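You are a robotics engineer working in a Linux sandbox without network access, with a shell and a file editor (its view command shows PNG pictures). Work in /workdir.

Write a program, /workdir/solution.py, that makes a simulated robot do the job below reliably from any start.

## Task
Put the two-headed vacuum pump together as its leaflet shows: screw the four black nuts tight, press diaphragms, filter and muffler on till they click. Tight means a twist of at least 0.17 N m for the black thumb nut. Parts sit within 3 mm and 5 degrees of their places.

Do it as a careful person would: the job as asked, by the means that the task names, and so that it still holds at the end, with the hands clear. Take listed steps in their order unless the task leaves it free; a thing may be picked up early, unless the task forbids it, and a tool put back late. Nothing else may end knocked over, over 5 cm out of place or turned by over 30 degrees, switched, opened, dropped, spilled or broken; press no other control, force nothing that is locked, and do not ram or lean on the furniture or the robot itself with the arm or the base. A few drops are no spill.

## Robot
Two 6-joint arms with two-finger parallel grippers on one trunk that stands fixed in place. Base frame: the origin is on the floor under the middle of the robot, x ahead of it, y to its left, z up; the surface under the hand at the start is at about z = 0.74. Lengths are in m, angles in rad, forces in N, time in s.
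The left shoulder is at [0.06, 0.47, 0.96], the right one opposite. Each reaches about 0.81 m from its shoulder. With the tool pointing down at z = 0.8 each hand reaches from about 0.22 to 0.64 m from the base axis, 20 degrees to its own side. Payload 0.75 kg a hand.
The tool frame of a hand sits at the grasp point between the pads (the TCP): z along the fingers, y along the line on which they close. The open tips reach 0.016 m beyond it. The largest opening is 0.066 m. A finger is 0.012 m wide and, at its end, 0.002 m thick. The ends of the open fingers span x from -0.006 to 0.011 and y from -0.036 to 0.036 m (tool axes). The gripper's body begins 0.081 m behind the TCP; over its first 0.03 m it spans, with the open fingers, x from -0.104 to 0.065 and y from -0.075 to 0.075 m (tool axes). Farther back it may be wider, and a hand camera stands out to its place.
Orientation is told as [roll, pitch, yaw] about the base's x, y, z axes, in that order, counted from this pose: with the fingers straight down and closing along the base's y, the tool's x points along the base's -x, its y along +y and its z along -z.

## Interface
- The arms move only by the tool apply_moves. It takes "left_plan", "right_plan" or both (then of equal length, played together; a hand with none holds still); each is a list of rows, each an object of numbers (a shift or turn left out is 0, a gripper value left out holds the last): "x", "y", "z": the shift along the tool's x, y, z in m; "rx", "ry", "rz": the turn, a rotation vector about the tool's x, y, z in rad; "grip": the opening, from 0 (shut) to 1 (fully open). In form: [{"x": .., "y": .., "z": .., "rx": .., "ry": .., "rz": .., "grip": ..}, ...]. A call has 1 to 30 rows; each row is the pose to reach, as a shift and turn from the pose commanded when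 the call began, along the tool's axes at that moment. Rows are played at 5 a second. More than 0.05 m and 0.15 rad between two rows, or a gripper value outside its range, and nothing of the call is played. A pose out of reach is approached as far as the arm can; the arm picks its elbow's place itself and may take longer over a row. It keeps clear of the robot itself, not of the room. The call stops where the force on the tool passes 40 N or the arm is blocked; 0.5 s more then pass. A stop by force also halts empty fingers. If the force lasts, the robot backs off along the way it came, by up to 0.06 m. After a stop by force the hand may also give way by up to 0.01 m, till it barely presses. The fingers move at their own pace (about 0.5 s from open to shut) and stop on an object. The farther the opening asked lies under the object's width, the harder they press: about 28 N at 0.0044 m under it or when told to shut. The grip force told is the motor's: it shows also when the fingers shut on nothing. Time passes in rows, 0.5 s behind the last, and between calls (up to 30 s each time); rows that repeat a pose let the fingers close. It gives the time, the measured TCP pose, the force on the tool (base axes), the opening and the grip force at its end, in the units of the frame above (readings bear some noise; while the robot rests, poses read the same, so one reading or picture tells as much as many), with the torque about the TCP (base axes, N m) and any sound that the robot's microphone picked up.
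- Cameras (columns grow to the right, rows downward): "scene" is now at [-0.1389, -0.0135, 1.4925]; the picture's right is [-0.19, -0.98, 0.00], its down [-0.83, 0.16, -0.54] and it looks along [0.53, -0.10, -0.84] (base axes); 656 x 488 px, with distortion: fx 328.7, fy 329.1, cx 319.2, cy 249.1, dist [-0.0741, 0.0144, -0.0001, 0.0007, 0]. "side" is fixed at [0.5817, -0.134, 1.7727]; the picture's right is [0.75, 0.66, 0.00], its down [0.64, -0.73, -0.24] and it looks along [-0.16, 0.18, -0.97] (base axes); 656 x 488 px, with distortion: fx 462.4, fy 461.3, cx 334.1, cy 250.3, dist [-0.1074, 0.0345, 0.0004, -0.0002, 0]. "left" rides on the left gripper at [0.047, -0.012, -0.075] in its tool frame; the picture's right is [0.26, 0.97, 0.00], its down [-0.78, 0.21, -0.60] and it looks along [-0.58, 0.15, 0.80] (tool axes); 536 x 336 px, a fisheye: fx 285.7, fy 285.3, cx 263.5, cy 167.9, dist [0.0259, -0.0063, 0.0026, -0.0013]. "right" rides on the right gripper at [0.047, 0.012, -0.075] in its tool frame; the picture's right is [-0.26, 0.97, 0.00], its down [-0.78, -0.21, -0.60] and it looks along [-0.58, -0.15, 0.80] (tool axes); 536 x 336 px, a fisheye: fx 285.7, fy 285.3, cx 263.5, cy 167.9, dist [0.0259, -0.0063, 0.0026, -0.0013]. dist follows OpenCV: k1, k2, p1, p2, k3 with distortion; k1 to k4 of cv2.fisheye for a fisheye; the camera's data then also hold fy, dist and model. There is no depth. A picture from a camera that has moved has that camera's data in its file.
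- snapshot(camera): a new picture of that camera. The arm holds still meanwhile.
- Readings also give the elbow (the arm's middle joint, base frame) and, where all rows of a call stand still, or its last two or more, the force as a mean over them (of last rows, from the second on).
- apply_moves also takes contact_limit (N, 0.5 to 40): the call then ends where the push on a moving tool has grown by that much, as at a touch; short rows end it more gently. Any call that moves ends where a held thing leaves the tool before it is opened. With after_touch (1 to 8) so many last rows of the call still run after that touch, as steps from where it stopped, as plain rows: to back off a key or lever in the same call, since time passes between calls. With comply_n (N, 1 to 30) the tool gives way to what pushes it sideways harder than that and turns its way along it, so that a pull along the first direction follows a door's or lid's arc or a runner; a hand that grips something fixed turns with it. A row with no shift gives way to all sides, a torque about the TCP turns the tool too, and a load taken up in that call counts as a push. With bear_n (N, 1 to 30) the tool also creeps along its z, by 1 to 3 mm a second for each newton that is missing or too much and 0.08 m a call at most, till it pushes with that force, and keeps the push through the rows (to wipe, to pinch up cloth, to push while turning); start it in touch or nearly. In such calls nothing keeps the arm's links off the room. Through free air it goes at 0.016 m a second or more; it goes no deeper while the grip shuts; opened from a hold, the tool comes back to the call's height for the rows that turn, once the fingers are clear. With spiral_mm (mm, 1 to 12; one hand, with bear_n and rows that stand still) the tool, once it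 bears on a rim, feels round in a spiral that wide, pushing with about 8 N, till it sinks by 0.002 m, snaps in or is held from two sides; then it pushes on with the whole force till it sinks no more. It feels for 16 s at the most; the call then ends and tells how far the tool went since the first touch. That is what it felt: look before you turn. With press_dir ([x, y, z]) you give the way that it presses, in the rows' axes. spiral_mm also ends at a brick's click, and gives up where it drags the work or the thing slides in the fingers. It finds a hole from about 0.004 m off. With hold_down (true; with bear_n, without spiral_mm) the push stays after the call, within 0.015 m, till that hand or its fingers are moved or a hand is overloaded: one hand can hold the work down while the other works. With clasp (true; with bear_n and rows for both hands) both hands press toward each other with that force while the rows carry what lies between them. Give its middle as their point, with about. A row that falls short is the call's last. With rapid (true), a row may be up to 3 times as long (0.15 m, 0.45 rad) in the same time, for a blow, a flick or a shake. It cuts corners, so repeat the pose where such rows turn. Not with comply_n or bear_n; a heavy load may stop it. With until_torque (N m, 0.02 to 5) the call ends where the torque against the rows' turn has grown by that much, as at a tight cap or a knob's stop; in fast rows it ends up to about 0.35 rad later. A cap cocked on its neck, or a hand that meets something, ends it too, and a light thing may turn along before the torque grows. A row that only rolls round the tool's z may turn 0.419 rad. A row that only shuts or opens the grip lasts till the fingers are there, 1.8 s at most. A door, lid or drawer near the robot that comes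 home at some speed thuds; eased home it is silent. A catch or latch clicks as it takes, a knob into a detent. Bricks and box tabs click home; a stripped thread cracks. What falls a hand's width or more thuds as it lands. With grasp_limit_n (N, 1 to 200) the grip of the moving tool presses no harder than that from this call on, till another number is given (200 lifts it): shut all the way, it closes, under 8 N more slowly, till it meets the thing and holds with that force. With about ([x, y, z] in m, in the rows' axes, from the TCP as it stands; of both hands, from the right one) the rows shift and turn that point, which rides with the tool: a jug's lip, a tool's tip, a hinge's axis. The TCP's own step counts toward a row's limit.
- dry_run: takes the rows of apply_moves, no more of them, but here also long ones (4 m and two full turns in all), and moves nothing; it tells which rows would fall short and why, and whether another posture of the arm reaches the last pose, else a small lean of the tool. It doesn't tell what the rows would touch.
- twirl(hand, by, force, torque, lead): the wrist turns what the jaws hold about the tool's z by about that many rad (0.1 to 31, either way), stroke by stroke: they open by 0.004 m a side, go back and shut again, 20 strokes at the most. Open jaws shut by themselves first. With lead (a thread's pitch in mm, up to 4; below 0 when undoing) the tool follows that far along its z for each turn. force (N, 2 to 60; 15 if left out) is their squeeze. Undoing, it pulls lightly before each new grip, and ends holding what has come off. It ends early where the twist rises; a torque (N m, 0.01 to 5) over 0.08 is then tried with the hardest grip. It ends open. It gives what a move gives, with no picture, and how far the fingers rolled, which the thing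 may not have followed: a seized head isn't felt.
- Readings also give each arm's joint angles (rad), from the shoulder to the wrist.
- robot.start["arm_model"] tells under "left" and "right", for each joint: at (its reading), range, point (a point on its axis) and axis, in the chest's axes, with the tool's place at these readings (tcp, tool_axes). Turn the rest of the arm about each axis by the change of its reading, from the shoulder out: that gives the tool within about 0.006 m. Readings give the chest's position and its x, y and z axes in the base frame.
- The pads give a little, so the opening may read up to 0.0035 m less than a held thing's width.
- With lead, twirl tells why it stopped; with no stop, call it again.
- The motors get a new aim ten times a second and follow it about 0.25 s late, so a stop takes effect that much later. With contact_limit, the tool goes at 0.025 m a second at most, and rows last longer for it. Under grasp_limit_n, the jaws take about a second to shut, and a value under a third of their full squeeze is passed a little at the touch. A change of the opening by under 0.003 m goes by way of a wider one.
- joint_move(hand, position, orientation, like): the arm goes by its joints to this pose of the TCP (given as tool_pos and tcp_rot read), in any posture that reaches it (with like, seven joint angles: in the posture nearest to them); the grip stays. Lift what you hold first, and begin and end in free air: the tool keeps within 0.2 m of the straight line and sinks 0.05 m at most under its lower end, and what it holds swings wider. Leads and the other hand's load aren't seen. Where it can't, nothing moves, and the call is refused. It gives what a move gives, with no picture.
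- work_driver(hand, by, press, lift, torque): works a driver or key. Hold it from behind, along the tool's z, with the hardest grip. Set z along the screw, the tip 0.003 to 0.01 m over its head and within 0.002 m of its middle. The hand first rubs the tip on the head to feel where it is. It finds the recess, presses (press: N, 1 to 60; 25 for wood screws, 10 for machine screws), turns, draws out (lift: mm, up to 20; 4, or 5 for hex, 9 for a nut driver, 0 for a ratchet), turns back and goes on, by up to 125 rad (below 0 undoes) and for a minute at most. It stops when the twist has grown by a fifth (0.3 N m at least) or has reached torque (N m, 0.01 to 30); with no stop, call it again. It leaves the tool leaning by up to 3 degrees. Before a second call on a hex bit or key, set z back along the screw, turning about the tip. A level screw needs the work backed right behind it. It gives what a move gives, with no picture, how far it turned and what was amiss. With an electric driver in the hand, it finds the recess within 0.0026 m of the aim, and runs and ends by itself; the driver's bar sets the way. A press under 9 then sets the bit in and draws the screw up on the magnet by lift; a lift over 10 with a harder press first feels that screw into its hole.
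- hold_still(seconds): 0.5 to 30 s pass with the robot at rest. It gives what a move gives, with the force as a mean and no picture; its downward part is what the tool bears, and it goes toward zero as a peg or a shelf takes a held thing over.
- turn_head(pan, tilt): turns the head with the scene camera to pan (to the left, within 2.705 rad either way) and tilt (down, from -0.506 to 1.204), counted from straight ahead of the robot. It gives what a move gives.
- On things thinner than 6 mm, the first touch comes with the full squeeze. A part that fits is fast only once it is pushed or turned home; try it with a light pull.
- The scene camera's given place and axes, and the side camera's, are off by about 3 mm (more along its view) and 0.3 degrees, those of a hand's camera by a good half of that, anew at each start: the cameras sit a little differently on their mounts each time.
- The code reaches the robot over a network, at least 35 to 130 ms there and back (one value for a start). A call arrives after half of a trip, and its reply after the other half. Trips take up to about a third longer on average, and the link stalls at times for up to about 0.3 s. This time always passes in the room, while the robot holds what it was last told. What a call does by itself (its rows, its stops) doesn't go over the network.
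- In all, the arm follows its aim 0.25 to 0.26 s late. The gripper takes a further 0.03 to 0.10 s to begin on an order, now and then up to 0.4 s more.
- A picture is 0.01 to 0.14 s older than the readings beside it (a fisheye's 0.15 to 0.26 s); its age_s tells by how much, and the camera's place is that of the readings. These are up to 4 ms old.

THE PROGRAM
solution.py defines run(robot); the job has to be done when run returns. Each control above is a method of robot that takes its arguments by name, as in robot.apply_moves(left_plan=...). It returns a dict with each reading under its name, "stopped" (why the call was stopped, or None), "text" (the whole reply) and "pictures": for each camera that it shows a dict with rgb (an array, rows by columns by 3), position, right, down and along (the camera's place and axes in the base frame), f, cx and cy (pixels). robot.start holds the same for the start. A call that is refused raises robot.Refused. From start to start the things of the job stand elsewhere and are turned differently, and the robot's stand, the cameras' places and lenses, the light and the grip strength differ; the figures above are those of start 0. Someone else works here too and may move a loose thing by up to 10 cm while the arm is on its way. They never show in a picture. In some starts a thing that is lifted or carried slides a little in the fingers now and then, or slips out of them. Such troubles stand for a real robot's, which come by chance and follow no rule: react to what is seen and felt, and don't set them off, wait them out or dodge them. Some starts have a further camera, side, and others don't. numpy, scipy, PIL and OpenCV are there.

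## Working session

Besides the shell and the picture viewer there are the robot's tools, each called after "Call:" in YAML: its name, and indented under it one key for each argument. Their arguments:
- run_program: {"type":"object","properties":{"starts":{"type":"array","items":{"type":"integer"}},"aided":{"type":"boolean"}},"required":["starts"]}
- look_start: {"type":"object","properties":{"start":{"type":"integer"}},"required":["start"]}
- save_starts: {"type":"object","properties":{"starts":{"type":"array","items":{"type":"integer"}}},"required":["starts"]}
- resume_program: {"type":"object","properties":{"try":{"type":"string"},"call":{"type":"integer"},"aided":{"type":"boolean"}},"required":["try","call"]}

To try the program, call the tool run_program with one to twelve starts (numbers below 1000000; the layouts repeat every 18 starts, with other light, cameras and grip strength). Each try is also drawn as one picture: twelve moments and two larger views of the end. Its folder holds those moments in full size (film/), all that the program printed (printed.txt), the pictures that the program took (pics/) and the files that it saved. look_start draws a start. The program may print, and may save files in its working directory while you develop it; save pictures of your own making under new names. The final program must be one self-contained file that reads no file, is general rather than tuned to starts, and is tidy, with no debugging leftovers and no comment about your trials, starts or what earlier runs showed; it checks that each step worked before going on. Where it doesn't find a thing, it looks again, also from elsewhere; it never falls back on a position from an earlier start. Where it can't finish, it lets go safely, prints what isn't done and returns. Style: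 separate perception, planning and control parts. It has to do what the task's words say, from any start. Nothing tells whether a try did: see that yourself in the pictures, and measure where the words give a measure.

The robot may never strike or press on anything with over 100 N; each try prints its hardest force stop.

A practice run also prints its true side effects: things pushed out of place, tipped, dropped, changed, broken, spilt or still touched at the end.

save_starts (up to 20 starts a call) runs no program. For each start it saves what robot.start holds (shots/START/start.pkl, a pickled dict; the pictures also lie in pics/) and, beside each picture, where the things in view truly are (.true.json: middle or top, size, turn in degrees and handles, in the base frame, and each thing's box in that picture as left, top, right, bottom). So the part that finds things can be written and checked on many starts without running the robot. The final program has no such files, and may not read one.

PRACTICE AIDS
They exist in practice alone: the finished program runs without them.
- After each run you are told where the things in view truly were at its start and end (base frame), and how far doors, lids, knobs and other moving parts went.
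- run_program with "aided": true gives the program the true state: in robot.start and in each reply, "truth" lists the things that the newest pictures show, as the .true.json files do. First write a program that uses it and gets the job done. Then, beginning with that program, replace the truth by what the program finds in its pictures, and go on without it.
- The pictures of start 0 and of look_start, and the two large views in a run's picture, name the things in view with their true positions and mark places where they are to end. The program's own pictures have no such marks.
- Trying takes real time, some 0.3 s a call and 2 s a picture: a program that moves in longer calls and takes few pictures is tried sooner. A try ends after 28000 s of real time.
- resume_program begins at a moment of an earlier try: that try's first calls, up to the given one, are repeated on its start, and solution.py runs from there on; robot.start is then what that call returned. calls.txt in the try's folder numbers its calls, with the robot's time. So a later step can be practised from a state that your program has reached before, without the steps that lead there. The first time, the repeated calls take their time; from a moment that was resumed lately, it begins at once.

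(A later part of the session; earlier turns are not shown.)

View /workdir/dev/out/a.png

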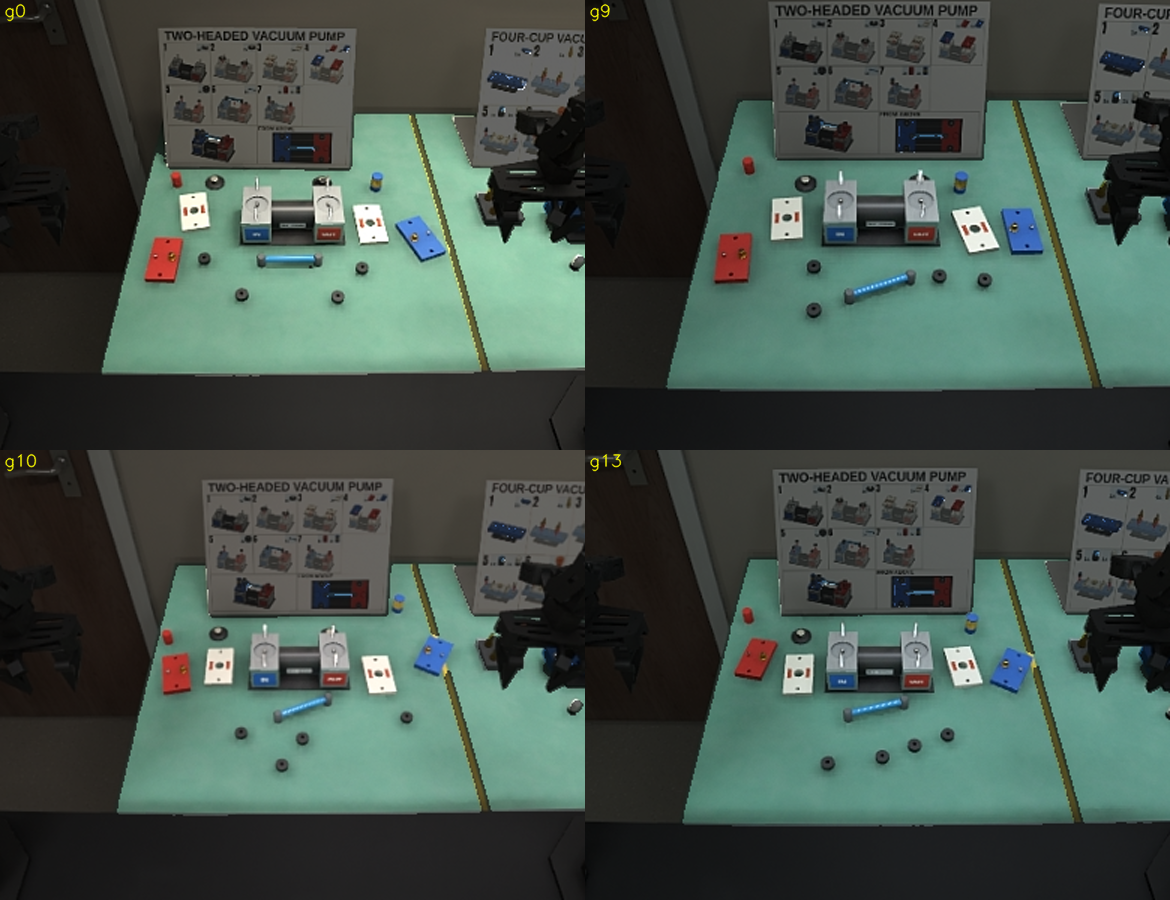

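Call:
run_program:
  starts: [12,1]
  aided: true

```text
start 12: the program ran to its end; ended at 184 s after 156 calls; force stops 0; side effects: none; picture: runs/014_start12/film.png
truly, at the start (base frame, m): valve plate middle [0.542, 0.153, 0.745], turned -100.0 degrees; blue pump head middle [0.507, -0.283, 0.752], turned -98.0 degrees; valve plate middle [0.519, -0.201, 0.745], turned -86.0 degrees; red pump head middle [0.57, 0.243, 0.752], turned -81.0 degrees; link pipe middle [0.443, -0.04, 0.753], turned -88.0 degrees; pump diaphragm middle [0.64, 0.161, 0.747], turned -94.0 degrees; black thumb nut middle [0.341, -0.016, 0.747], turned -115.0 degrees; black thumb nut middle [0.439, 0.068, 0.747], turned -93.0 degrees; pump diaphragm middle [0.67, -0.189, 0.747], turned -82.0 degrees; black thumb nut middle [0.395, -0.126, 0.747], turned -60.0 degrees; black thumb nut middle [0.306, -0.064, 0.747], turned -64.0 degrees; inlet filter middle [0.606, -0.307, 0.76], turned -122.0 degrees; exhaust muffler middle [0.664, 0.254, 0.755], turned -76.0 degrees; pump drive middle [0.54, -0.025, 0.79], turned -90.0 degrees
truly, at the end (base frame, m): valve plate middle [0.542, 0.153, 0.745], turned -100.0 degrees; blue pump head middle [0.507, -0.283, 0.752], turned -98.0 degrees; valve plate middle [0.519, -0.201, 0.745], turned -86.0 degrees; red pump head middle [0.57, 0.243, 0.752], turned -81.0 degrees; link pipe middle [0.443, -0.04, 0.753], turned -88.0 degrees; pump diaphragm middle [0.54, 0.045, 0.808], turned -87.0 degrees; black thumb nut middle [0.341, -0.016, 0.747], turned -115.0 degrees; black thumb nut middle [0.439, 0.068, 0.747], turned -93.0 degrees; pump diaphragm middle [0.54, -0.095, 0.81], turned -38.0 degrees; black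 thumb nut middle [0.395, -0.126, 0.747], turned -60.0 degrees; black thumb nut middle [0.306, -0.064, 0.747], turned -64.0 degrees; inlet filter middle [0.606, -0.307, 0.76], turned -122.0 degrees; exhaust muffler middle [0.664, 0.254, 0.755], turned -76.0 degrees; pump drive middle [0.54, -0.025, 0.79], turned -90.0 degrees; cup stem middle [0.56, -0.445, 0.769], turned 90.0 degrees; cup stem middle [0.6, -0.445, 0.769], turned 90.0 degrees

 look v0070 t90.8 r jump [ 0.1  0.1  0.  -0.   0.   0. ] 
 look v0072 t92.3 r jump [-0.   0.  -0.2 -0.  -0.  -0. ] 
 look v0077 t97.3 r jump [-0.1  0.   0.  -0.  -0.  -0. ] 
 look v0079 t98.9 r jump [-0.  -0.1 -0.3 -0.  -0.   0. ] 
 look v0081 t100.5 r jump [ 0.1  0.1  0.1  0.   0.  -0. ] 
 look v0086 t105.5 r jump [-0.1 -0.1 -0.  -0.  -0.  -0. ] 
 look v0088 t107.2 r jump [-0.   0.4  0.   0.1  0.   0.1] 
 look v0090 t108.8 r jump [ 0.2 -0.3  0.  -0.1  0.  -0.1] 
 look v0095 t113.9 r jump [-0.3 -0.2 -0.  -0.1  0.   0. ] 
 look v0097 t115.5 r jump [ 0.3  0.4  0.   0.1 -0.1 -0. ] 
 look v0099 t117.0 r jump [-0.1 -0.2  0.  -0.  -0.  -0. ] 
 look v0103 t121.1 r jump [-0.1 -0.2 -0.4 -0.  -0.   0. ] 
 look v0105 t122.8 r jump [-0.   0.1 -0.1 -0.   0.  -0. ] 
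 look v0107 t124.4 r jump [ 0.1 -0.1 -0.  -0.   0.   0. ] 
 look v0109 t126.5 r jump [-0.   0.   0.1 -0.   0.   0. ] 
 look v0111 t128.3 r jump [ 0.1  0.1 -0.   0.   0.  -0. ] 
 look v0113 t130.0 r jump [ 0.   0.  -0.1 -0.  -0.  -0. ] 
 look v0117 t134.0 r jump [-0.1 -0.1  0.   0.  -0.   0. ] 
 look v0119 t135.7 r jump [ 0.6  0.7  0.6  0.1 -0.1  0. ] driv340:0.7
 look v0121 t137.2 r jump [-0.5 -0.6 -0.2 -0.1  0.   0. ] 
 look v0124 t140.3 r jump [ 0.   0.  -0.1 -0.1 -0.  -0.1] 
 look v0126 t142.0 r jump [-0.   0.  -0.3 -0.   0.   0.1] 
 look v0128 t143.6 r jump [-0.1 -0.  -0.1 -0.   0.  -0. ] 
 look v0131 t146.9 r jump [ 0.1  0.1 -0.   0.  -0.  -0. ] 
 look v0133 t148.7 r jump [ 0. -0.  0.  0.  0.  0.] 
 look v0135 t150.2 r jump [ 0.3  0.3  1.  -0.   0.  -0.1] driv323:0.6
 look v0138 t153.3 r jump [-0.3 -0.5 -0.5 -0.1  0.   0.1] 
right diaphragm: the right diaphragm does not go on
 overlook v0143 [(' drive', 537.0, -20.0), (' plate', 515.0, -196.0), (' plate', 538.0, 158.0), ('p head', 504.0, -278.0), ('p head', 565.0, 247.0), ('k pipe', 440.0, -36.0), ('phragm', 536.0, 50.0), ('uffler', 659.0, 259.0), ('mb nut', 435.0, 72.0), ('mb nut', 303.0, -60.0), ('mb nut', 337.0, -12.0), ('filter', 603.0, -302.0), ('mb nut', 392.0, -122.0)] missing ['pump diaphragm']
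 look v0145 t164.9 l jump [ 0.   0.5 -0.1  0.1  0.1  0. ] 
 look v0147 t167.6 l jump [-0.3 -0.3  0.4 -0.   0.2 -0.1] 
 look v0149 t171.1 l jump [-0.7  0.1  0.5  0.   0.1 -0. ] 
 look v0152 t177.4 r jump [ 0.8 -0.5  0.3 -0.1  0.1 -0.1] 
 look v0154 t180.1 r jump [-0.   1.1 -0.2  0.2  0.   0.1] 
 look v0156 t183.7 r jump [-0.4 -0.3  0.8  0.1  0.   0. ] 
Stopped: no pump diaphragm is to be had for the right diaphragm.
END calls 156 t 183.7 cpu 21.396801284

start 1: the program ran to its end; ended at 450 s after 402 calls; force stops 0; side effects: head nut is still touched; picture: runs/014_start1/film.png
truly, at the start (base frame, m): valve plate middle [0.532, 0.132, 0.745], turned -92.0 degrees; blue pump head middle [0.51, -0.309, 0.752], turned -103.0 degrees; valve plate middle [0.535, -0.211, 0.745], turned -70.0 degrees; red pump head middle [0.534, 0.237, 0.752], turned -82.0 degrees; link pipe middle [0.405, -0.034, 0.753], turned -84.0 degrees; pump diaphragm middle [0.668, 0.112, 0.747], turned -74.0 degrees; black thumb nut middle [0.366, 0.068, 0.747], turned -98.0 degrees; black thumb nut middle [0.439, 0.155, 0.747], turned -99.0 degrees; pump diaphragm middle [0.65, -0.146, 0.747], turned -109.0 degrees; black thumb nut middle [0.353, -0.056, 0.747], turned -96.0 degrees; black thumb nut middle [0.325, -0.123, 0.747], turned -89.0 degrees; inlet filter middle [0.616, -0.333, 0.76], turned -118.0 degrees; exhaust muffler middle [0.625, 0.212, 0.755], turned -84.0 degrees; pump drive middle [0.54, -0.025, 0.79], turned -90.0 degrees
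truly, at the end (base frame, m): valve plate middle [0.539, 0.046, 0.811], turned -90.0 degrees; blue pump head middle [0.54, 0.044, 0.828], turned -90.0 degrees; valve plate middle [0.539, -0.095, 0.811], turned -90.0 degrees; red pump head middle [0.539, -0.095, 0.828], turned -90.0 degrees; link pipe middle [0.405, -0.034, 0.753], turned -84.0 degrees; pump diaphragm middle [0.54, 0.045, 0.808], turned -109.0 degrees; black thumb nut middle [0.366, 0.068, 0.747], turned -98.0 degrees; black thumb nut middle [0.58, 0.044, 0.856], turned -49.0 degrees; pump diaphragm middle [0.54, -0.095, 0.808], turned -85.0 degrees; black thumb nut middle [0.353, -0.056, 0.747], turned -96.0 degrees; black thumb nut middle [0.325, -0.123, 0.747], turned -89.0 degrees; inlet filter middle [0.616, -0.333, 0.76], turned -118.0 degrees; exhaust muffler middle [0.625, 0.212, 0.755], turned -84.0 degrees; pump drive middle [0.54, -0.025, 0.79], turned -90.0 degrees; vacuum pump leaflet middle [0.814, -0.025, 0.873], turned -90.0 degrees; ejector silencer middle [0.43, -0.575, 0.754], turned -90.0 degrees
0.  -0. ] plat31:0.4 nut57:0.8 | grip [10.6 -0.  18.9] at [ 41.6  68.  101.7  -0.7  -0.3  60. ] TRUE [43. 67. 99.] yaw 43 tilt 3
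 look v0369 t419.4 l jump [ 0.1 -0.1 -0.2 -0.   0.   0. ] driv143:0.7 plat55:0.7 nut57:0.8 | grip [10.6 -0.  18.9] at [ 40.   69.6 113.   -0.2  -0.2  60. ] TRUE [ 41.  68. 111.] yaw 43 tilt 2
 look v0371 t421.0 l jump [ 0.1  0.   0.3  0.   0.  -0. ] plat31:0.4 nut57:0.8 | grip [10.6 -0.  18.9] at [ 39.9  69.4 104.   -0.2  -0.1  59.9] TRUE [ 41.  68. 102.] yaw 43 tilt 2
 look v0375 t424.9 l jump [-0.1 -0.  -0.1  0.  -0.  -0. ] driv135:0.7 plat29:0.4 nut57:0.8 | grip [10.6 -0.  19. ] at [ 43.5  68.4 101.8  -0.9  -0.3  60.1] TRUE [45. 67. 99.] yaw 43 tilt 3
 look v0377 t426.5 l jump [-0.1  0.1 -0.2  0.   0.  -0. ] plat54:0.6 plat26:0.4 nut57:0.8 | grip [10.6 -0.  19. ] at [ 40.   71.4 110.    0.2  -0.   60.1] TRUE [ 41.  70. 108.] yaw 43 tilt 2
 look v0379 t428.0 l jump [ 0.1  0.   0.3 -0.1 -0.   0. ] plat34:0.4 nut57:0.8 | grip [10.6 -0.  18.9] at [ 39.6  71.7 102.7   0.5   0.2  60.2] TRUE [ 41.  70. 101.] yaw 43 tilt 2
 look v0384 t432.9 l jump [-0.1  0.2  0.2  0.1  0.1 -0. ] plat65:0.6 plat36:0.5 nut56:0.9 | grip [10.8  0.  18.9] at [38.9 71.  99.7  2.5  0.7 60.1] TRUE [40. 70. 98.] yaw 42 tilt 2
 look v0386 t434.4 l jump [-0.  -0.2  0.2 -0.  -0.   0. ] driv137:0.6 plat51:0.5 nut56:0.9 | grip [11.   0.1 18.7] at [ 40.1  69.9 112.4  -0.4   0.2  60.3] TRUE [ 41.  69. 110.] yaw 41 tilt 2
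 look v0388 t436.0 l jump [-0.   0.1 -0.1  0.  -0.1 -0. ] driv134:0.6 plat63:0.6 plat32:0.5 nut58:0.8 | grip [11.1  0.  18.5] at [ 39.2  71.7 103.8   0.1   0.1  60.2] TRUE [ 40.  70. 102.] yaw 41 tilt 2
 look v0393 t441.0 l jump [-0.   0.1  0.  -0.   0.  -0. ] driv131:0.6 plat31:0.4 nut56:0.8 | grip [11.   0.  18.6] at [ 42.1  70.5 101.7  -0.7  -0.2  59.9] TRUE [43. 69. 99.] yaw 41 tilt 3
 look v0395 t442.8 l jump [-0.1 -0.  -0.3  0.   0.   0. ] driv139:0.6 plat53:0.5 nut58:0.9 | grip [11.1  0.  18.6] at [ 39.8  69.6 111.3  -0.5  -0.3  59.9] TRUE [ 41.  68. 109.] yaw 41 tilt 2
 look v0397 t444.3 l jump [ 0.2 -0.   0.8 -0.  -0.   0. ] driv135:0.7 plat62:0.6 plat30:0.4 nut58:0.9 | grip [11.1 -0.  18.5] at [ 40.1  70.7 104.5   0.2   0.2  60.1] TRUE [ 41.  69. 102.] yaw 41 tilt 2
 look v0401 t448.2 l jump [-0.2  0.1 -0.6  0.   0.  -0. ] plat31:0.4 nut58:0.9 | grip [11.1 -0.  18.5] at [ 41.   66.3 101.6  -0.9  -0.4  59.7] TRUE [42. 65. 99.] yaw 41 tilt 3
far left nut: the far left nut does not go on
Stopped: stuck.
END calls 402 t 449.9 cpu 47.643753974
```

```bash
cd /workdir; cut -c1-260 runs/014_start12/printed.txt | head -48; ls -la --time-style=full-iso runs/014_start1/*.jpg | awk '{print $7,$9}' | sed -n '1p;20p;40p;60p;100p;140p;160p' 
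```

```text
 overlook v0007 [(' drive', 536.0, -21.0), (' plate', 516.0, -195.0), (' plate', 538.0, 157.0), ('p head', 505.0, -276.0), ('p head', 565.0, 246.0), ('k pipe', 441.0, -35.0), ('phragm', 634.0, 164.0), ('phragm', 664.0, -182.0), ('uffler', 658.0, 258.0), ('mb n
== CHECKPOINT 7 t8.9 cpu4 left diaphragm: pump diaphragm from [634. 164.] L cost 6 tilt 20 hold 0 to [536.  50. 802.]
 look v0009 t16.8 l jump [-1.5  5.8 -0.4  2.2 -0.3 -1.1]  | NEW inlet filter [ 601.93 -301.79]
 look v0011 t19.7 l jump [-0.9  0.8 -1.3  0.1 -0.3  0. ] 
 look v0013 t23.7 l jump [-0.9 -0.1 -0.5 -0.1 -0.  -0.1] 
 look v0016 t28.3 l jump [ 0.7  0.5  0.3 -0.   0.   0. ] 
 look v0018 t29.9 l jump [ 0.2  0.1  0.  -0.   0.   0. ] 
 look v0021 t32.4 l jump [ 0.1 -0.   0.1 -0.   0.  -0. ] muff82:0.7
 look v0024 t35.0 l jump [-0.1  0.2 -0.3 -0.1  0.  -0. ] diap87:0.9 | grip [ 9.   0.1 22.3] at [ 98.9 187.1  10.9   0.2   0.3  57.8] TRUE [ 99. 187.  11.] yaw -4 tilt 0
 look v0028 t40.2 l jump [-0.2  0.  -0.   0.  -0.1  0.1] diap87:0.9 | grip [ 9.   0.1 22.4] at [-0.3 71.4 77.1  0.3  0.2 65.1] TRUE [ 0. 71. 77.] yaw 4 tilt 1
 look v0030 t41.8 l jump [ 0.  0. -0. -0. -0. -0.] diap87:0.9 | grip [ 9.   0.1 22.3] at [ 0.5 70.8 72.7  0.1  0.2 65. ] TRUE [ 1. 70. 72.] yaw 4 tilt 1
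 look v0035 t46.8 l jump [-0.   0.1  0.1 -0.  -0.   0. ] diap78:0.9 | grip [ 9.   0.1 22.2] at [ 0.1 70.  65.3  0.3 -0.1 64.7] TRUE [ 0. 70. 65.] yaw 3 tilt 1
   ! call 36 t=48.0 None ['heard: snap']
 look v0040 t51.6 l jump [-0.1 -0.2 -0.4 -0.  -0.  -0.1] diap87:0.6 | grip  at [-0.6 71.  62.5 -0.4 -0.6 64.9] TRUE [ 0. 70. 61.] yaw 3 tilt 0
== CHECKPOINT 40 t51.6 cpu9 right diaphragm: pump diaphragm from [ 666. -183.] R cost 7 tilt 28 hold 0 to [537. -91. 802.]
 look v0044 t60.9 r jump [-4.4  6.9  1.5  0.  -1.3 -0.9] diap41:0.6
 look v0046 t63.8 r jump [-1.3  0.8 -0.9  0.1 -0.2  0.4] 
 look v0048 t67.8 r jump [-0.3 -0.2  0.4 -0.2  0.   0.2] diap44:0.4
 look v0051 t72.2 r jump [ 0.1 -0.2  1.  -0.  -0.1 -0. ] 
 look v0053 t73.8 r jump [-0.  -0.1  0.   0.   0.1 -0. ] 
 look v0055 t75.2 r jump [ 0.2  0.2  0.8 -0.1  0.   0. ]  | GONE pump diaphragm [ 665.58 -184.54]
 look v0058 t77.7 r jump [0. 0. 0. 0. 0. 0.] 
 look v0061 t82.0 r jump [-0.   0.2 -1.1 -0.1 -0.1 -0.1] 
 look v0063 t84.1 r jump [-0.1  0.2  0.1 -0.1  0.  -0. ] 
 look v0068 t89.1 r jump [-0.  -0.2 -0.1 -0.1  0.   0. ] 
 look v0070 t90.8 r jump [ 0.1  0.1  0.  -0.   0.   0. ] 
 look v0072 t92.3 r jump [-0.   0.  -0.2 -0.  -0.  -0. ] 
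 look v0077 t97.3 r jump [-0.1  0.   0.  -0.  -0.  -0. ] 
 look v0079 t98.9 r jump [-0.  -0.1 -0.3 -0.  -0.   0. ] 
 look v0081 t100.5 r jump [ 0.1  0.1  0.1  0.   0.  -0. ] 
 look v0086 t105.5 r jump [-0.1 -0.1 -0.  -0.  -0.  -0. ] 
 look v0088 t107.2 r jump [-0.   0.4  0.   0.1  0.   0.1] 
 look v0090 t108.8 r jump [ 0.2 -0.3  0.  -0.1  0.  -0.1] 
 look v0095 t113.9 r jump [-0.3 -0.2 -0.  -0.1  0.   0. ] 
 look v0097 t115.5 r jump [ 0.3  0.4  0.   0.1 -0.1 -0. ] 
 look v0099 t117.0 r jump [-0.1 -0.2  0.  -0.  -0.  -0. ] 
 look v0103 t121.1 r jump [-0.1 -0.2 -0.4 -0.  -0.   0. ] 
 look v0105 t122.8 r jump [-0.   0.1 -0.1 -0.   0.  -0. ] 
 look v0107 t124.4 r jump [ 0.1 -0.1 -0.  -0.   0.   0. ] 
 look v0109 t126.5 r jump [-0.   0.   0.1 -0.   0.   0. ] 
 look v0111 t128.3 r jump [ 0.1  0.1 -0.   0.   0.  -0. ] 
 look v0113 t130.0 r jump [ 0.   0.  -0.1 -0.  -0.  -0. ] 
 look v0117 t134.0 r jump [-0.1 -0.1  0.   0.  -0.   0. ] 
 look v0119 t135.7 r jump [ 0.6  0.7  0.6  0.1 -0.1  0. ] driv340:0.7
 look v0121 t137.2 r jump [-0.5 -0.6 -0.2 -0.1  0.   0. ] 
 look v0124 t140.3 r jump [ 0.   0.  -0.1 -0.1 -0.  -0.1] 
 look v0126 t142.0 r jump [-0.   0.  -0.3 -0.   0.   0.1] 
 look v0128 t143.6 r jump [-0.1 -0.  -0.1 -0.   0.  -0. ] 
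17:28:41.378535520 runs/014_start1/v0007.jpg
17:30:04.590626051 runs/014_start1/v0059.jpg
17:31:40.124822134 runs/014_start1/v0114.jpg
17:33:25.984887086 runs/014_start1/v0179.jpg
17:37:14.371575293 runs/014_start1/v0313.jpg
```

```bash
cd /workdir; cut -c1-230 runs/014_start1/printed.txt | sed -n '1,150p' | sed -e 's/  */ /g'
```

```text
 overlook v0007 [(' drive', 545.0, -28.0), (' plate', 539.0, -213.0), (' plate', 537.0, 129.0), ('p head', 513.0, -311.0), ('p head', 540.0, 233.0), ('k pipe', 409.0, -37.0), ('phragm', 653.0, -148.0), ('phragm', 671.0, 108.0), ('
== CHECKPOINT 7 t8.6 cpu6 left diaphragm: pump diaphragm from [671. 108.] L cost 11 tilt 40 hold 0 to [545. 42. 802.]
 look v0009 t18.2 l jump [ 7.1 2.3 -0.1 2.5 0.8 -1.1] 
 look v0011 t21.1 l jump [-0.4 -1. -1.1 -0.3 0. -0.2] 
 look v0013 t25.0 l jump [-0.4 -0.4 -0.3 -0.1 0.2 -0.1] 
 look v0016 t29.7 l jump [ 1.2 -1.1 0.7 -0.2 -0. -0.1] 
 look v0018 t31.3 l jump [ 0.1 -0.1 -0.1 0. 0. -0. ] 
 look v0021 t33.8 l jump [ 0.2 -0.2 0.4 0.1 0. -0. ] 
 look v0024 t36.4 l jump [-0.1 0.1 0. -0. 0. -0. ] diap84:0.8 | grip [10.8 0.2 21.4] at [127.3 139.1 13.4 -0.9 -1.1 3.2] TRUE [127. 138. 13.] yaw 16 tilt 0
 look v0028 t42.0 l jump [-0.6 0.4 -0.2 0. 0.1 0.1] diap84:0.7 | grip [10.8 0.1 21.3] at [ -0.7 72.9 78.5 0.1 0.3 -35. ] TRUE [ 0. 72. 77.] yaw -23 tilt 2
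 look v0030 t43.5 l jump [ 0.2 -0.1 -0.2 0. -0.1 0. ] diap83:0.8 | grip [10.8 0.1 21.3] at [ 0.2 69.5 71.7 -0.4 -0.3 -34.9] TRUE [ 1. 69. 71.] yaw -23 tilt 2
 look v0035 t48.3 l jump [-0.2 -0. 0.2 0. -0. -0. ] diap86:0.7 | grip [10.9 0. 20.9] at [ 0.3 69.4 67.8 1.4 1.2 -35.1] TRUE [ 1. 69. 65.] yaw -23 tilt 4
 look v0037 t49.9 l jump [ 0.1 0. -0.4 0. -0. 0. ] diap86:0.7 | grip [11.2 -0.1 20.7] at [ -0.7 69.4 75.8 0.6 0.9 -35. ] TRUE [ 0. 68. 74.] yaw -22 tilt 3
 look v0039 t51.4 l jump [-0. -0.1 -0. -0. -0. -0. ] diap86:0.8 | grip [11.3 -0.1 20.7] at [ -1.2 69. 70.8 0.1 0.2 -35. ] TRUE [-1. 68. 70.] yaw -22 tilt 2
 look v0044 t56.2 l jump [-0.1 -0. 0.2 0. -0. 0. ] diap86:0.7 | grip [11.6 0. 20.6] at [ 0.2 70.1 66.8 3.9 3.1 -34.8] TRUE [ 1. 69. 63.] yaw -22 tilt 7
 look v0046 t58.0 l jump [ 0.5 -0. -0.7 -0.1 -0. -0.1] diap89:0.8 | grip [12.2 0. 20.3] at [ -0.7 71.7 65.7 2.3 2. -35.2] TRUE [-1. 70. 64.] yaw -21 tilt 3
 look v0048 t59.7 l jump [-0.1 0. 0.2 0. -0. 0. ] diap89:0.7 | grip [12.1 0. 20.4] at [ -0.5 70.1 70.7 0.2 0.1 -35.1] TRUE [-1. 69. 71.] yaw -21 tilt 0
 look v0052 t63.5 l jump [0. 0.1 0.2 0. 0. 0. ] diap89:0.4 | grip [12.1 0. 20.4] at [ 1.9 69.3 67.5 -0.1 -0.6 -35. ] TRUE [ 1. 69. 64.] yaw -19 tilt 7
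 look v0054 t65.1 l jump [-0. -0.1 0.1 -0. -0. -0. ] diap91:0.7 | grip [12.5 0.2 20.3] at [ 0.7 70.9 75.9 4.9 4.1 -34.8] TRUE [ 0. 70. 73.] yaw -19 tilt 7
 look v0056 t67.1 l jump [ 0.3 0.2 0.1 0.2 -0.1 0.1] diap91:0.8 | grip [12.7 -0. 19.9] at [ 0.8 72.2 71.6 0.7 0.6 -34.8] TRUE [ 0. 72. 71.] yaw -19 tilt 1
 look v0059 t70.2 l jump [-0.1 -0.1 -0.3 -0.1 0. -0. ] diap59:0.8 | grip [13. -0.1 19.1] at [ -0.2 71.9 61.8 -0.1 -0.5 -35. ] TRUE [-1. 71. 62.] yaw -19 tilt 0
 ! call 60 t=71.4 None ['heard: snap']
 look v0064 t74.9 l jump [-0.1 -0.3 -0.2 -0. -0.1 0. ] diap58:0.6 | grip at [ 0.4 70.5 61.4 -0.2 -0. -35. ] TRUE [-1. 70. 61.] yaw -19 tilt 0
== CHECKPOINT 64 t74.9 cpu11 right diaphragm: pump diaphragm from [ 653. -145.] R cost 8 tilt 32 hold 0 to [544. -98. 802.]
 look v0068 t86.4 r jump [ 8.6 -4.1 -1.5 -4.9 -1.4 4.5] head147:0.5 filt58:0.2 nut42:0.2
 look v0070 t89.3 r jump [ 1. 0. -0.4 -0.2 -0.3 0.2] 
 look v0072 t93.2 r jump [-0.8 -0.4 -0.4 -0.1 -0.1 0.2] 
 look v0075 t97.0 r jump [ 0.9 -0.2 0.7 -0.1 -0.2 0.1] 
 look v0077 t98.7 r jump [ 0.2 0.3 -0.4 0. 0.1 0. ] 
 look v0080 t100.9 r jump [ 0.1 -0.1 0. -0. 0. 0. ] 
 look v0083 t103.4 r jump [-0.1 0.2 -0.5 0. -0.2 -0. ] diap84:0.4 | grip [12.1 -0.7 22.1] at [ 110.1 -123.6 13.3 -0.3 0.2 174.7] TRUE [ 111. -119. 15.] yaw -19 tilt 1
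 look v0087 t108.3 r jump [-0.6 0.2 -1.5 0.2 -0. 0.1] diap87:0.4 | grip [12.1 -0.7 22.1] at [ -0.5 -71. 76.1 -0.2 0.4 -159.9] TRUE [ 0. -68. 77.] yaw 6 tilt 1
 look v0089 t109.9 r jump [ 0. 0.2 -0. -0. -0. 0. ] diap86:0.4 | grip [12.1 -0.7 22.1] at [ 0.9 -70.6 70.7 0.1 0.1 -159.9] TRUE [ 1. -67. 72.] yaw 6 tilt 1
 look v0092 t112.8 r jump [ 0. 0.1 0.1 -0.1 -0. -0. ] diap85:0.4 | grip [12.1 -0.7 22.1] at [ 1.1 -68.7 67.2 0.6 0.6 -159.7] TRUE [ 1. -66. 69.] yaw 6 tilt 0
 look v0094 t114.3 r jump [-0. -0. -0.4 -0. 0. 0. ] diap86:0.4 | grip [12.1 -0.7 22.1] at [ -0.9 -70.7 75.7 -0. 0.1 -160. ] TRUE [ -1. -67. 76.] yaw 6 tilt 1
 look v0096 t115.7 r jump [ 0.1 0. -0.1 0. -0. -0. ] diap85:0.4 | grip [12.1 -0.7 22.1] at [ 0.2 -69.6 73.8 0.4 0.2 -159.9] TRUE [ 0. -67. 75.] yaw 6 tilt 1
 look v0099 t118.6 r jump [-0.1 -0. 0.3 -0.1 -0. 0. ] diap85:0.4 | grip [12.1 -0.7 22.1] at [ 0.7 -70.7 66.4 0.5 -0.1 -159.7] TRUE [ 1. -68. 67.] yaw 6 tilt 2
 look v0101 t120.1 r jump [-0.1 -0.2 -0.5 -0. 0. 0.1] diap86:0.4 nut32:0.7 | grip [12.1 -0.7 22.1] at [ -0.8 -71.9 75.1 0.1 -0.6 -159.6] TRUE [ -1. -68. 76.] yaw 6 tilt 3
 look v0103 t121.5 r jump [ 0.1 0.2 0.1 0. -0. -0.1] diap86:0.4 | grip [12.1 -0.7 22.1] at [ 0.9 -69.9 72.1 -0.1 -0.3 -159.9] TRUE [ 1. -67. 72.] yaw 6 tilt 3
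 look v0105 t123.4 r jump [-0. 0. 0. -0. -0. -0.] diap86:0.4 | grip [12.1 -0.7 22.1] at [ 2.6 -68.7 67.1 0.6 0.3 -160. ] TRUE [ 3. -66. 68.] yaw 6 tilt 2
 look v0107 t124.9 r jump [-0. 0.1 -0.2 -0. 0. 0. ] diap86:0.4 | grip [12.1 -0.7 22.1] at [ 1. -70.5 76.1 0.1 -0.1 -159.9] TRUE [ 1. -67. 76.] yaw 6 tilt 3
 look v0109 t126.3 r jump [ 0.1 0.1 0.2 -0. -0. -0. ] diap86:0.4 | grip [12.1 -0.7 22.1] at [ 0.4 -70.3 72.4 -0.2 -0.1 -159.9] TRUE [ 0. -67. 73.] yaw 6 tilt 3
 look v0114 t131.2 r jump [-0.1 -0.1 -0.1 -0.1 0. 0. ] diap85:0.5 | grip [12. -0.1 21.9] at [ 0.3 -68.7 67.3 1.8 0.1 -159.7] TRUE [ 1. -66. 68.] yaw 6 tilt 2
 look v0116 t132.7 r jump [ 0. 0.1 -0.4 -0. 0. 0. ] diap86:0.5 | grip [11.9 -0.1 21.8] at [ -1.3 -70.2 75.1 0.4 0.2 -159.7] TRUE [ -1. -67. 74.] yaw 6 tilt 3
 look v0118 t134.3 r jump [ 0. 0. 0.1 -0. -0. -0. ] diap86:0.5 | grip [11.5 -0.1 22.1] at [ -0.4 -70.6 72.2 0.9 0.7 -159.9] TRUE [ 0. -68. 71.] yaw 6 tilt 4
 look v0123 t139.6 r jump [-0.1 -0.1 0.3 -0.1 0. -0. ] diap84:0.5 | grip [11.1 0.2 21.7] at [ 0.2 -69.7 66.9 0.7 1.3 -159.7] TRUE [ 1. -68. 65.] yaw 6 tilt 6
 look v0125 t141.1 r jump [ 0. 0.1 -0.5 -0. -0. -0. ] diap85:0.5 | grip [10.2 0. 21.8] at [ -1. -70.6 74. 1.8 3. -159.9] TRUE [ -1. -69. 70.] yaw 6 tilt 7
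 look v0127 t142.7 r jump [-0. 0.1 0.2 0. -0. -0. ] diap85:0.6 | grip [10. 0. 21.8] at [ -0.5 -71. 71.2 0.6 0.5 -159.9] TRUE [ 0. -69. 66.] yaw 6 tilt 10
 look v0129 t144.7 r jump [-0. -0.2 0.2 -0. -0. -0. ] diap60:0.7 | grip [10.1 0.1 21.6] at [ 0.3 -70.3 64.5 0.7 -0.2 -159.9] TRUE [ 1. -69. 59.] yaw 6 tilt 10
 ! call 131 t=146.9 None ['heard: snap']
 look v0135 t150.4 r jump [-0.1 0.6 -0.1 -0. -0. 0.1] diap89:0.9 | grip at [ -0. -71.1 62. 0.7 0.8 -159.9] TRUE [ 0. -70. 61.] yaw 5 tilt 0
== CHECKPOINT 135 t150.4 cpu16 right valve plate: valve plate from [ 538. -213.] R cost 2 tilt 12 hold 0 to [544. -98. 806.]
 look v0139 t156.7 r jump [ 0.8 0. 0.1 -0.3 -0.1 -0. ] driv167:0.6
 look v0141 t158.3 r jump [ 0.2 -0.2 0.4 -0. -0.1 0.1] driv104:0.6
 look v0144 t160.6 r jump [-0.2 -0.1 -0.4 0. 0. 0. ] driv60:0.7
 look v0147 t163.6 r jump [ 0.1 0. -0.2 0. 0. 0. ] driv100:0.6 plat307:0.9 | grip [ 4.7 -0.1 19. ] at [ -4.5 -186.8 14.1 0.1 -0.1 19.8] TRUE [ -4. -186. 14.] yaw 20 tilt 0
 look v0151 t168.6 r jump [ 0.1 0.8 0.9 -0.1 0.1 -0.1] plat307:0.9 diap54:0.6 | grip [ 4.6 -0.1 19. ] at [ 1.1 -68. 112.7 -0.1 -0.2 0.3] TRUE [ 0. -67. 112.] yaw 0 tilt 0
 look v0153 t170.1 r jump [-0.3 0.2 -0.2 0. -0.1 -0. ] plat307:0.9 diap62:0.5 | grip [ 4.6 -0.1 19. ] at [ -1.3 -68.8 102.1 -0. 0. -0. ] TRUE [ -2. -68. 101.] yaw 0 tilt 0
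 look v0157 t174.0 r jump [ 0.1 0. 0.2 -0. -0. -0. ] plat307:0.9 diap43:0.4 | grip [ 4.6 -0.1 19. ] at [ 1.2 -69.6 92.6 0.1 0. 0. ] TRUE [ 0. -69. 92.] yaw 0 tilt 0
 look v0162 t179.4 r jump [-0.1 0.1 -0.4 -0. -0.2 0. ] plat227:1.0 diap64:0.5 | grip at [ -0.4 -71. 66.3 -0.1 -0. 0.2] TRUE [ -1. -70. 66.] yaw 0 tilt 0
== CHECKPOINT 162 t179.4 cpu21 left valve plate: valve plate from [536. 127.] L cost 23 tilt 8 hold 2 to [400. 220. 740.]
 look v0167 t192.2 l jump [0.1 0.1 1. 0.2 0. 0.1] 
 look v0169 t193.8 l jump [ 0.1 0.5 -0.3 -0. -0. -0.1] driv66:0.4
 look v0172 t196.1 l jump [-0.1 0.5 -0.1 0. -0. -0. ] driv62:0.3
 look v0175 t198.5 l jump [ 0.3 0. -0.2 -0. -0. -0. ] driv71:0.4 plat175:1.0 | grip [ 3.3 -18.8 18.5] at [ -9. 157.6 11.3 0.1 -0.1 178.3] TRUE [ -9. 156. 11.] yaw -2 tilt 0
 look v0179 t202.6 l jump [-0.2 0.3 0.1 -0. -0. 0.1] driv26:0.6 plat175:1.0 | grip [ 3.3 -18.7 18.5] at [-145.9 246.8 14. -0.2 -0.4 -179.7] TRUE [-146. 246. 13.] yaw 1 tilt 0
 look v0184 t207.8 l jump [ 0.3 -0.7 -1.2 -0. -0.1 -0. ] 
== CHECKPOINT 184 t207.8 cpu22 left valve plate: valve plate from [402. 218.] L cost 7 tilt 24 hold 0 to [544. 43. 806.]
 look v0188 t211.1 l jump [ 0.3 0.1 0.7 0. -0.1 0.1] 
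 look v0190 t212.7 l jump [ 0.1 -0.1 -0.6 0.1 0. 0. ] 
 look v0193 t214.9 l jump [ 0. -0. 0. 0.1 0.1 0. ] 
 look v0196 t218.4 l jump [-0.1 -0. 0.1 -0. -0. -0. ] plat304:1.0 | grip [ 8.6 0.2 19.9] at [-142.5 242.9 14.2 0.1 -0.4 -179.9] TRUE [-143. 244. 13.] yaw 0 tilt 0
 look v0200 t223.9 l jump [-0.6 -0.7 0.4 -0.1 0. -0.1] plat304:0.7 | grip [ 8.6 0.2 19.9] at [ -2. 69.4 110.6 -0.5 -0.2 -179.9] TRUE [ -2. 69. 109.] yaw 0 tilt 1
 look v0202 t225.4 l jump [-0.1 -0.3 0.8 -0. -0.1 0.1] plat304:0.7 | grip [ 8.6 0.2 19.9] at [ -0.3 70.7 103.3 -0.5 0. -179.8] TRUE [ 0. 72. 101.] yaw 0 tilt 1
 look v0204 t227.6 l jump [-0.3 0.1 -0.6 0.1 -0.1 0. ] driv133:0.7 plat294:0.7 | grip [ 8.6 0.2 20. ] at [ -2.3 70.9 86.6 -0.4 0.3 -179.9] TRUE [-2. 71. 85.] yaw 0 tilt 1
 look v0209 t232.8 l jump [ 0.4 -0.1 -0.1 -0. 0.1 -0.2] plat223:1.0 | grip at [ -0.9 71.1 66.2 0.1 -0.2 -179.9] TRUE [-2. 71. 66.] yaw 0 tilt 0
== CHECKPOINT 209 t232.8 cpu28 red head: red pump head from [540. 234.] L cost 9 tilt 8 hold 0 to [325. 0. 740.]
 look v0212 t240.2 l jump [ 0. -0.2 0.7 -0. -0.1 0. ] 
 look v0214 t241.7 l jump [ 0.1 -0. -0.2 0. 0.1 -0. ] 
 look v0217 t244.0 l jump [ 0.1 -0. -0. 0. 0. -0. ] 
 look v0220 t247.0 l jump [-0.1 -0. -0.1 0. 0. -0. ] head304:0.8 | grip [ 4. 0.2 18.3] at [ -7.1 262.6 9.5 0.2 0.8 8.2] TRUE [ -7. 262. 8.] yaw 8 tilt 1
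 look v0224 t252.6 l jump [-0.4 0.8 -0.3 0.1 0. 0.2] driv241:0.6 head304:0.9 | grip [ 4. 0.2 18.3] at [-219.5 28.2 12.8 -0. 0.1 0.4] TRUE [-219. 28. 13.] yaw 0 tilt 0
 look v0229 t257.7 l jump [ 0.2 -0. -0.3 -0.1 -0.1 -0. ] 
== CHECKPOINT 229 t257.7 cpu29 red head: red pump head from [326. -2.] R cost 2 tilt 12 hold 0 to [544. -98. 816.]
 look v0234 t267.6 r jump [-0.7 -0.8 -0.9 0.1 -0.2 -0. ] plat85:0.7
 look v0236 t269.2 r jump [-0.1 0.2 -0.1 0. -0.1 0. ] 
 look v0239 t271.7 r jump [ 0. 0.1 -0.2 -0. -0.1 0. ] driv332:0.7
 look v0242 t274.8 r jump [-0.1 -0.1 -0.2 0. 0.1 -0. ] driv317:0.7 head295:0.9 | grip [ 5.4 -0.1 18.7] at [-219.9 23.4 9.9 -0.8 0.3 -0. ] TRUE [-220. 23. 9.] yaw 0 tilt 1
 look v0246 t280.2 r jump [ 0.2 0.2 0.6 -0.1 -0. -0. ] driv136:0.7 head295:0.8 | grip [ 5.5 -0.2 18.9] at [ 0.6 -70.3 110.6 -0.3 0.3 0.3] TRUE [ 0. -70. 110.] yaw 1 tilt 0
 look v0248 t281.8 r jump [ 0.2 0.1 0.6 0. -0.1 0. ] driv132:0.5 head295:0.7 | grip [ 5.5 -0.1 18.9] at [ 0.5 -70. 103. 0. 0.2 0.4] TRUE [ -1. -70. 102.] yaw 1 tilt 0
 look v0250 t283.8 r jump [-0.1 -0.3 -0.2 -0. -0. -0. ] driv106:0.7 head295:0.8 | grip [ 5.5 -0.1 18.9] at [ -0.3 -71. 92.7 0. -0.1 0.3] TRUE [ -1. -70. 92.] yaw 1 tilt 0
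 look v0255 t288.6 r jump [-0.2 0.2 -0.1 -0.1 -0.1 0. ] driv181:0.6 head238:0.9 | grip at [ -0.3 -71.1 76.1 -0. 0.1 0.1] TRUE [ -1. -70. 76.] yaw 0 tilt 0
== CHECKPOINT 255 t288.6 cpu38 blue head: blue pump head from [ 513. -314.] R cost 13 tilt 8 hold 0 to [325. 0. 740.]
 look v0258 t301.0 r jump [ 0.7 -0.3 1. -0. -0.2 -0. ] 
 look v0260 t302.5 r jump [ 0. -0.1 0.1 -0. 0.1 -0. ] 
 look v0264 t305.8 r jump [ 0.1 -0. 0.1 -0. 0.1 0. ] 
 look v0267 t308.9 r jump [-0. 0. -0. 0. 0. 0.] head307:0.8 | grip [ 4.9 -0.1 19.5] at [ -31.8 -283.8 13.6 -0.1 0.4 -13.7] 
 look v0271 t315.7 r jump [-0.1 -0.3 -0.4 -0.1 -0. 0. ] driv71:0.7 head307:0.8 | grip [ 4.9 -0.1 19.4] at [-221.9 25.6 11.3 -0.4 0.6 50.3] TRUE [-222. 25. 10.] yaw 51 tilt 1
 look v0276 t320.8 r jump [-0.3 -0.1 -0.7 -0.1 -0. 0. ] 
== CHECKPOINT 276 t320.8 cpu40 blue head: blue pump head from [323. -1.] L cost 7 tilt 24 hold 0 to [544. 43. 816.]
 look v0281 t331.9 l jump [ 0.4 0.3 0.6 -0.1 -0.1 -0. ] 
 look v0283 t333.5 l jump [-0. 0.3 0.4 -0.1 0.1 0.1] 
 look v0286 t335.9 l jump [ 0.1 0.1 -0.4 -0.1 0.1 0. ] 
 look v0289 t338.9 l jump [-0. -0.2 -0.2 -0. 0. -0. ] head299:0.9 | grip [ 5.5 0.3 18.2] at [-222.7 27.7 8.6 0.6 -0. 50.8] TRUE [-223. 27. 8.] yaw 51 tilt 0
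 look v0293 t345.2 l jump [-0.5 -0.2 1. -0.1 0.1 0.1] head299:0.1 | grip [ 5.5 0.3 18.2] at [ -1.5 70.4 111.8 -0. 0.5 0.2] TRUE [ -1. 70. 101.] yaw 0 tilt 1
 look v0295 t346.9 l jump [-0.1 0.3 -0.1 0. -0. -0. ] head299:0.2 | grip [ 5.5 0.3 18.2] at [ -0.6 71.1 101.1 0.5 0.5 -0.1] TRUE [ 0. 70. 91.] yaw 0 tilt 2
 look v0300 t351.5 l jump [-0.1 0.1 -0.2 0. 0. 0. ] plat59:0.6 head301:0.2 | grip [ 5.5 0.3 18.2] at [-1.2 70.9 90.1 -0.2 0.2 0.2] TRUE [ 0. 70. 81.] yaw 0 tilt 1
 look v0305 t356.4 l jump [ 0.1 0. 0.2 -0.1 0.1 -0. ] driv137:0.7 head218:0.9 | grip at [ 0.2 70.4 76.8 -0.1 0. 0.1] TRUE [ 0. 69. 76.] yaw 0 tilt 0
== CHECKPOINT 305 t356.4 cpu42 far left nut: black thumb nut from [444. 152.] L cost 6 tilt 28 hold 0 to [585. 42. 828.]
 look v0308 t363.2 l jump [-0.3 0.3 0.9 -0. 0. 0. ] driv298:0.5 plat40:0.6
 look v0310 t364.7 l jump [-0.3 0.4 -0.1 0.1 0.1 0.1] driv299:0.6 plat52:0.6
 look v0313 t367.1 l jump [-0.1 0.4 0. -0. -0. 0. ] driv326:0.6
 look v0316 t369.6 l jump [-0.1 0.2 0. -0. 0.1 0. ] driv239:0.7 nut58:0.9 | grip [ 8.7 0.3 21.3] at [-99.1 181.3 16.4 1.5 -0.2 5.8] TRUE [-98. 179. 16.] yaw -9 tilt 0
 look v0320 t375.7 l jump [ 0.1 -0.6 0.9 0.1 -0. -0. ] plat62:0.6 plat29:0.4 nut58:0.8 | grip [ 9.1 0.3 21. ] at [ 38.7 68.9 112.5 0.3 0.2 60.1] TRUE [ 39. 68. 111.] yaw 45 tilt 1
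 look v0322 t377.2 l jump [ 0. 0.1 -0.3 -0. -0. -0. ] plat69:0.6 plat37:0.4 nut58:0.9 | grip [ 9.4 0.2 20.6] at [ 38.9 71.5 102.8 0.3 0.1 60.2] TRUE [ 39. 71. 101.] yaw 45 tilt 1
 look v0326 t381.1 l jump [ 0. -0.1 0.1 -0. -0. 0. ] plat37:0.4 nut58:0.8 | grip [ 9.5 0.1 20.5] at [40.2 70.3 99.9 1.1 0.3 60. ] TRUE [40. 69. 99.] yaw 44 tilt 1
 look v0328 t382.6 l jump [-0.1 -0.1 -0.4 0. -0. -0. ] plat63:0.6 plat27:0.4 nut59:0.8 | grip [ 9.6 0.1 20.4] at [ 39.7 70.2 110.9 0.3 0. 59.9] TRUE [ 40. 69. 109.] yaw 44 tilt 1
 look v0330 t384.2 l jump [ 0.1 0. 0.2 -0. -0. 0. ] plat67:0.6 plat35:0.4 nut59:0.8 | grip [ 9.7 0.1 20.2] at [ 39.6 71.5 103. 0.3 0. 60.1] TRUE [ 40. 71. 102.] yaw 44 tilt 1
 look v0333 t387.1 l jump [-0.2 0. 0.1 0. 0. -0. ] plat67:0.6 plat36:0.4 nut59:0.8 | grip [ 9.8 0.1 20.1] at [ 39.6 70.6 100. 0.4 0. 60.1] TRUE [40. 70. 99.] yaw 44 tilt 1
 look v0335 t388.9 l jump [-0. -0.1 -0.3 0. -0. 0. ] plat63:0.6 plat28:0.4 nut57:0.8 | grip [10.1 0.1 19.9] at [ 40. 71.4 110.2 1.9 0.6 60. ] TRUE [ 41. 70. 109.] yaw 43 tilt 1
 look v0337 t390.5 l jump [-0. 0.2 0.1 -0. 0.1 -0. ] plat65:0.6 plat28:0.4 nut57:0.8 | grip [10.2 -0. 19.6] at [ 40.2 70.3 107.8 -0. -0.1 60.1] TRUE [ 41. 69. 106.] yaw 43 tilt 2
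 look v0342 t395.3 l jump [ 0.1 -0.1 0.3 -0. -0. 0. ] plat31:0.4 nut57:0.8 | grip [10.4 0. 19.4] at [ 42.5 68.6 101.5 -0.5 -0.3 60.1] TRUE [ 43. 68. 100.] yaw 43 tilt 2
 look v0344 t396.9 l jump [-0.1 0. -0.4 0.1 -0. 0. ] driv147:0.7 plat59:0.6 nut57:0.8 | grip [10.4 -0. 19.3] at [ 40.3 69.7 111.2 -0.4 -0.1 60.2] TRUE [ 41. 69. 109.] yaw 43 tilt 2
 look v0346 t398.5 l jump [ 0.1 -0. 0.3 0. 0. 0. ] driv139:0.7 plat64:0.6 plat28:0.4 nut57:0.8 | grip [10.5 -0. 19.2] at [ 40.6 70. 106.6 -0.3 -0.2 60.1] TRUE [ 41. 69. 104.] yaw 43 tilt 2
 look v0351 t403.4 l jump [-0. -0.1 0.2 -0. 0. -0. ] plat32:0.4 nut57:0.8 | grip [10.5 -0. 19.2] at [ 40.8 68. 101.6 -0.8 -0.2 60.1] TRUE [42. 67. 99.] yaw 43 tilt 3
 look v0353 t405.2 l jump [-0.1 0. -0.3 0.1 0. 0. ] driv144:0.7 plat63:0.7 plat27:0.3 nut57:0.8 | grip [10.5 -0. 19.1] at [ 39.8 70.1 109.5 -0.1 0. 60. ] TRUE [ 41. 69. 107.] yaw 43 tilt 2
 look v0355 t406.5 l jump [ 0.2 -0.2 0.6 -0.1 -0. 0. ] plat64:0.7 plat32:0.4 nut57:0.8 | grip [10.6 -0. 19. ] at [ 40.5 69.9 102.8 -0.1 0.1 60. ] TRUE [ 41. 69. 100.] yaw 43 tilt 2
 look v0358 t409.4 l jump [-0.3 0.2 -0.3 0.1 0. -0. ] plat63:0.7 plat31:0.4 nut57:0.8 | grip [10.6 -0.1 19. ] at [ 42. 69.4 101.6 -0.8 -0.3 60.1] TRUE [43. 68. 99.] yaw 43 tilt 3
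 look v0360 t411.2 l jump [ 0. -0.1 -0.3 -0. -0. 0.1] driv146:0.7 plat61:0.7 nut57:0.8 | grip [10.6 -0. 18.9] at [ 40.4 70.2 111.4 -0.4 -0.2 59.9] TRUE [ 42. 69. 109.] yaw 43 tilt 3
 look v0362 t412.8 l jump [ 0.1 -0. 0.2 0. -0. 0. ] driv145:0.6 plat61:0.7 nut59:0.8 | grip [10.7 -0. 18.9] at [ 42.3 68.4 108.4 -0.8 -0.3 59.8] TRUE [ 43. 67. 106.] yaw 43 tilt 3
 look v0367 t417.6 l jump [-0.1 -0. 0.2 -0. -0. -0. ] plat31:0.4 nut57:0.8 | grip [10.6 -0. 18.9] at [ 41.6 68. 101.7 -0.7 -0.3 60. ] TRUE [43. 67. 99.] yaw 43 tilt 3
 look v0369 t419.4 l jump [ 0.1 -0.1 -0.2 -0. 0. 0. ] driv143:0.7 plat55:0.7 nut57:0.8 | grip [10.6 -0. 18.9] at [ 40. 69.6 113. -0.2 -0.2 60. ] TRUE [ 41. 68. 111.] yaw 43 tilt 2
 look v0371 t421.0 l jump [ 0.1 0. 0.3 0. 0. -0. ] plat31:0.4 nut57:0.8 | grip [10.6 -0. 18.9] at [ 39.9 69.4 104. -0.2 -0.1 59.9] TRUE [ 41. 68. 102.] yaw 43 tilt 2
 look v0375 t424.9 l jump [-0.1 -0. -0.1 0. -0. -0. ] driv135:0.7 plat29:0.4 nut57:0.8 | grip [10.6 -0. 19. ] at [ 43.5 68.4 101.8 -0.9 -0.3 60.1] TRUE [45. 67. 99.] yaw 43 tilt 3
 look v0377 t426.5 l jump [-0.1 0.1 -0.2 0. 0. -0. ] plat54:0.6 plat26:0.4 nut57:0.8 | grip [10.6 -0. 19. ] at [ 40. 71.4 110. 0.2 -0. 60.1] TRUE [ 41. 70. 108.] yaw 43 tilt 2
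 look v0379 t428.0 l jump [ 0.1 0. 0.3 -0.1 -0. 0. ] plat34:0.4 nut57:0.8 | grip [10.6 -0. 18.9] at [ 39.6 71.7 102.7 0.5 0.2 60.2] TRUE [ 41. 70. 101.] yaw 43 tilt 2
 look v0384 t432.9 l jump [-0.1 0.2 0.2 0.1 0.1 -0. ] plat65:0.6 plat36:0.5 nut56:0.9 | grip [10.8 0. 18.9] at [38.9 71. 99.7 2.5 0.7 60.1] TRUE [40. 70. 98.] yaw 42 tilt 2
 look v0386 t434.4 l jump [-0. -0.2 0.2 -0. -0. 0. ] driv137:0.6 plat51:0.5 nut56:0.9 | grip [11. 0.1 18.7] at [ 40.1 69.9 112.4 -0.4 0.2 60.3] TRUE [ 41. 69. 110.] yaw 41 tilt 2
 look v0388 t436.0 l jump [-0. 0.1 -0.1 0. -0.1 -0. ] driv134:0.6 plat63:0.6 plat32:0.5 nut58:0.8 | grip [11.1 0. 18.5] at [ 39.2 71.7 103.8 0.1 0.1 60.2] TRUE [ 40. 70. 102.] yaw 41 tilt 2
 look v0393 t441.0 l jump [-0. 0.1 0. -0. 0. -0. ] driv131:0.6 plat31:0.4 nut56:0.8 | grip [11. 0. 18.6] at [ 42.1 70.5 101.7 -0.7 -0.2 59.9] TRUE [43. 69. 99.] yaw 41 tilt 3
 look v0395 t442.8 l jump [-0.1 -0. -0.3 0. 0. 0. ] driv139:0.6 plat53:0.5 nut58:0.9 | grip [11.1 0. 18.6] at [ 39.8 69.6 111.3 -0.5 -0.3 59.9] TRUE [ 41. 68. 109.] yaw 41 tilt 2
 look v0397 t444.3 l jump [ 0.2 -0. 0.8 -0. -0. 0. ] driv135:0.7 plat62:0.6 plat30:0.4 nut58:0.9 | grip [11.1 -0. 18.5] at [ 40.1 70.7 104.5 0.2 0.2 60.1] TRUE [ 41. 69. 102.] yaw 41 tilt 2
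 look v0401 t448.2 l jump [-0.2 0.1 -0.6 0. 0. -0. ] plat31:0.4 nut58:0.9 | grip [11.1 -0. 18.5] at [ 41. 66.3 101.6 -0.9 -0.4 59.7] TRUE [42. 65. 99.] yaw 41 tilt 3
far left nut: the far left nut does not go on
Stopped: stuck.
END calls 402 t 449.9 cpu 47.643753974
```

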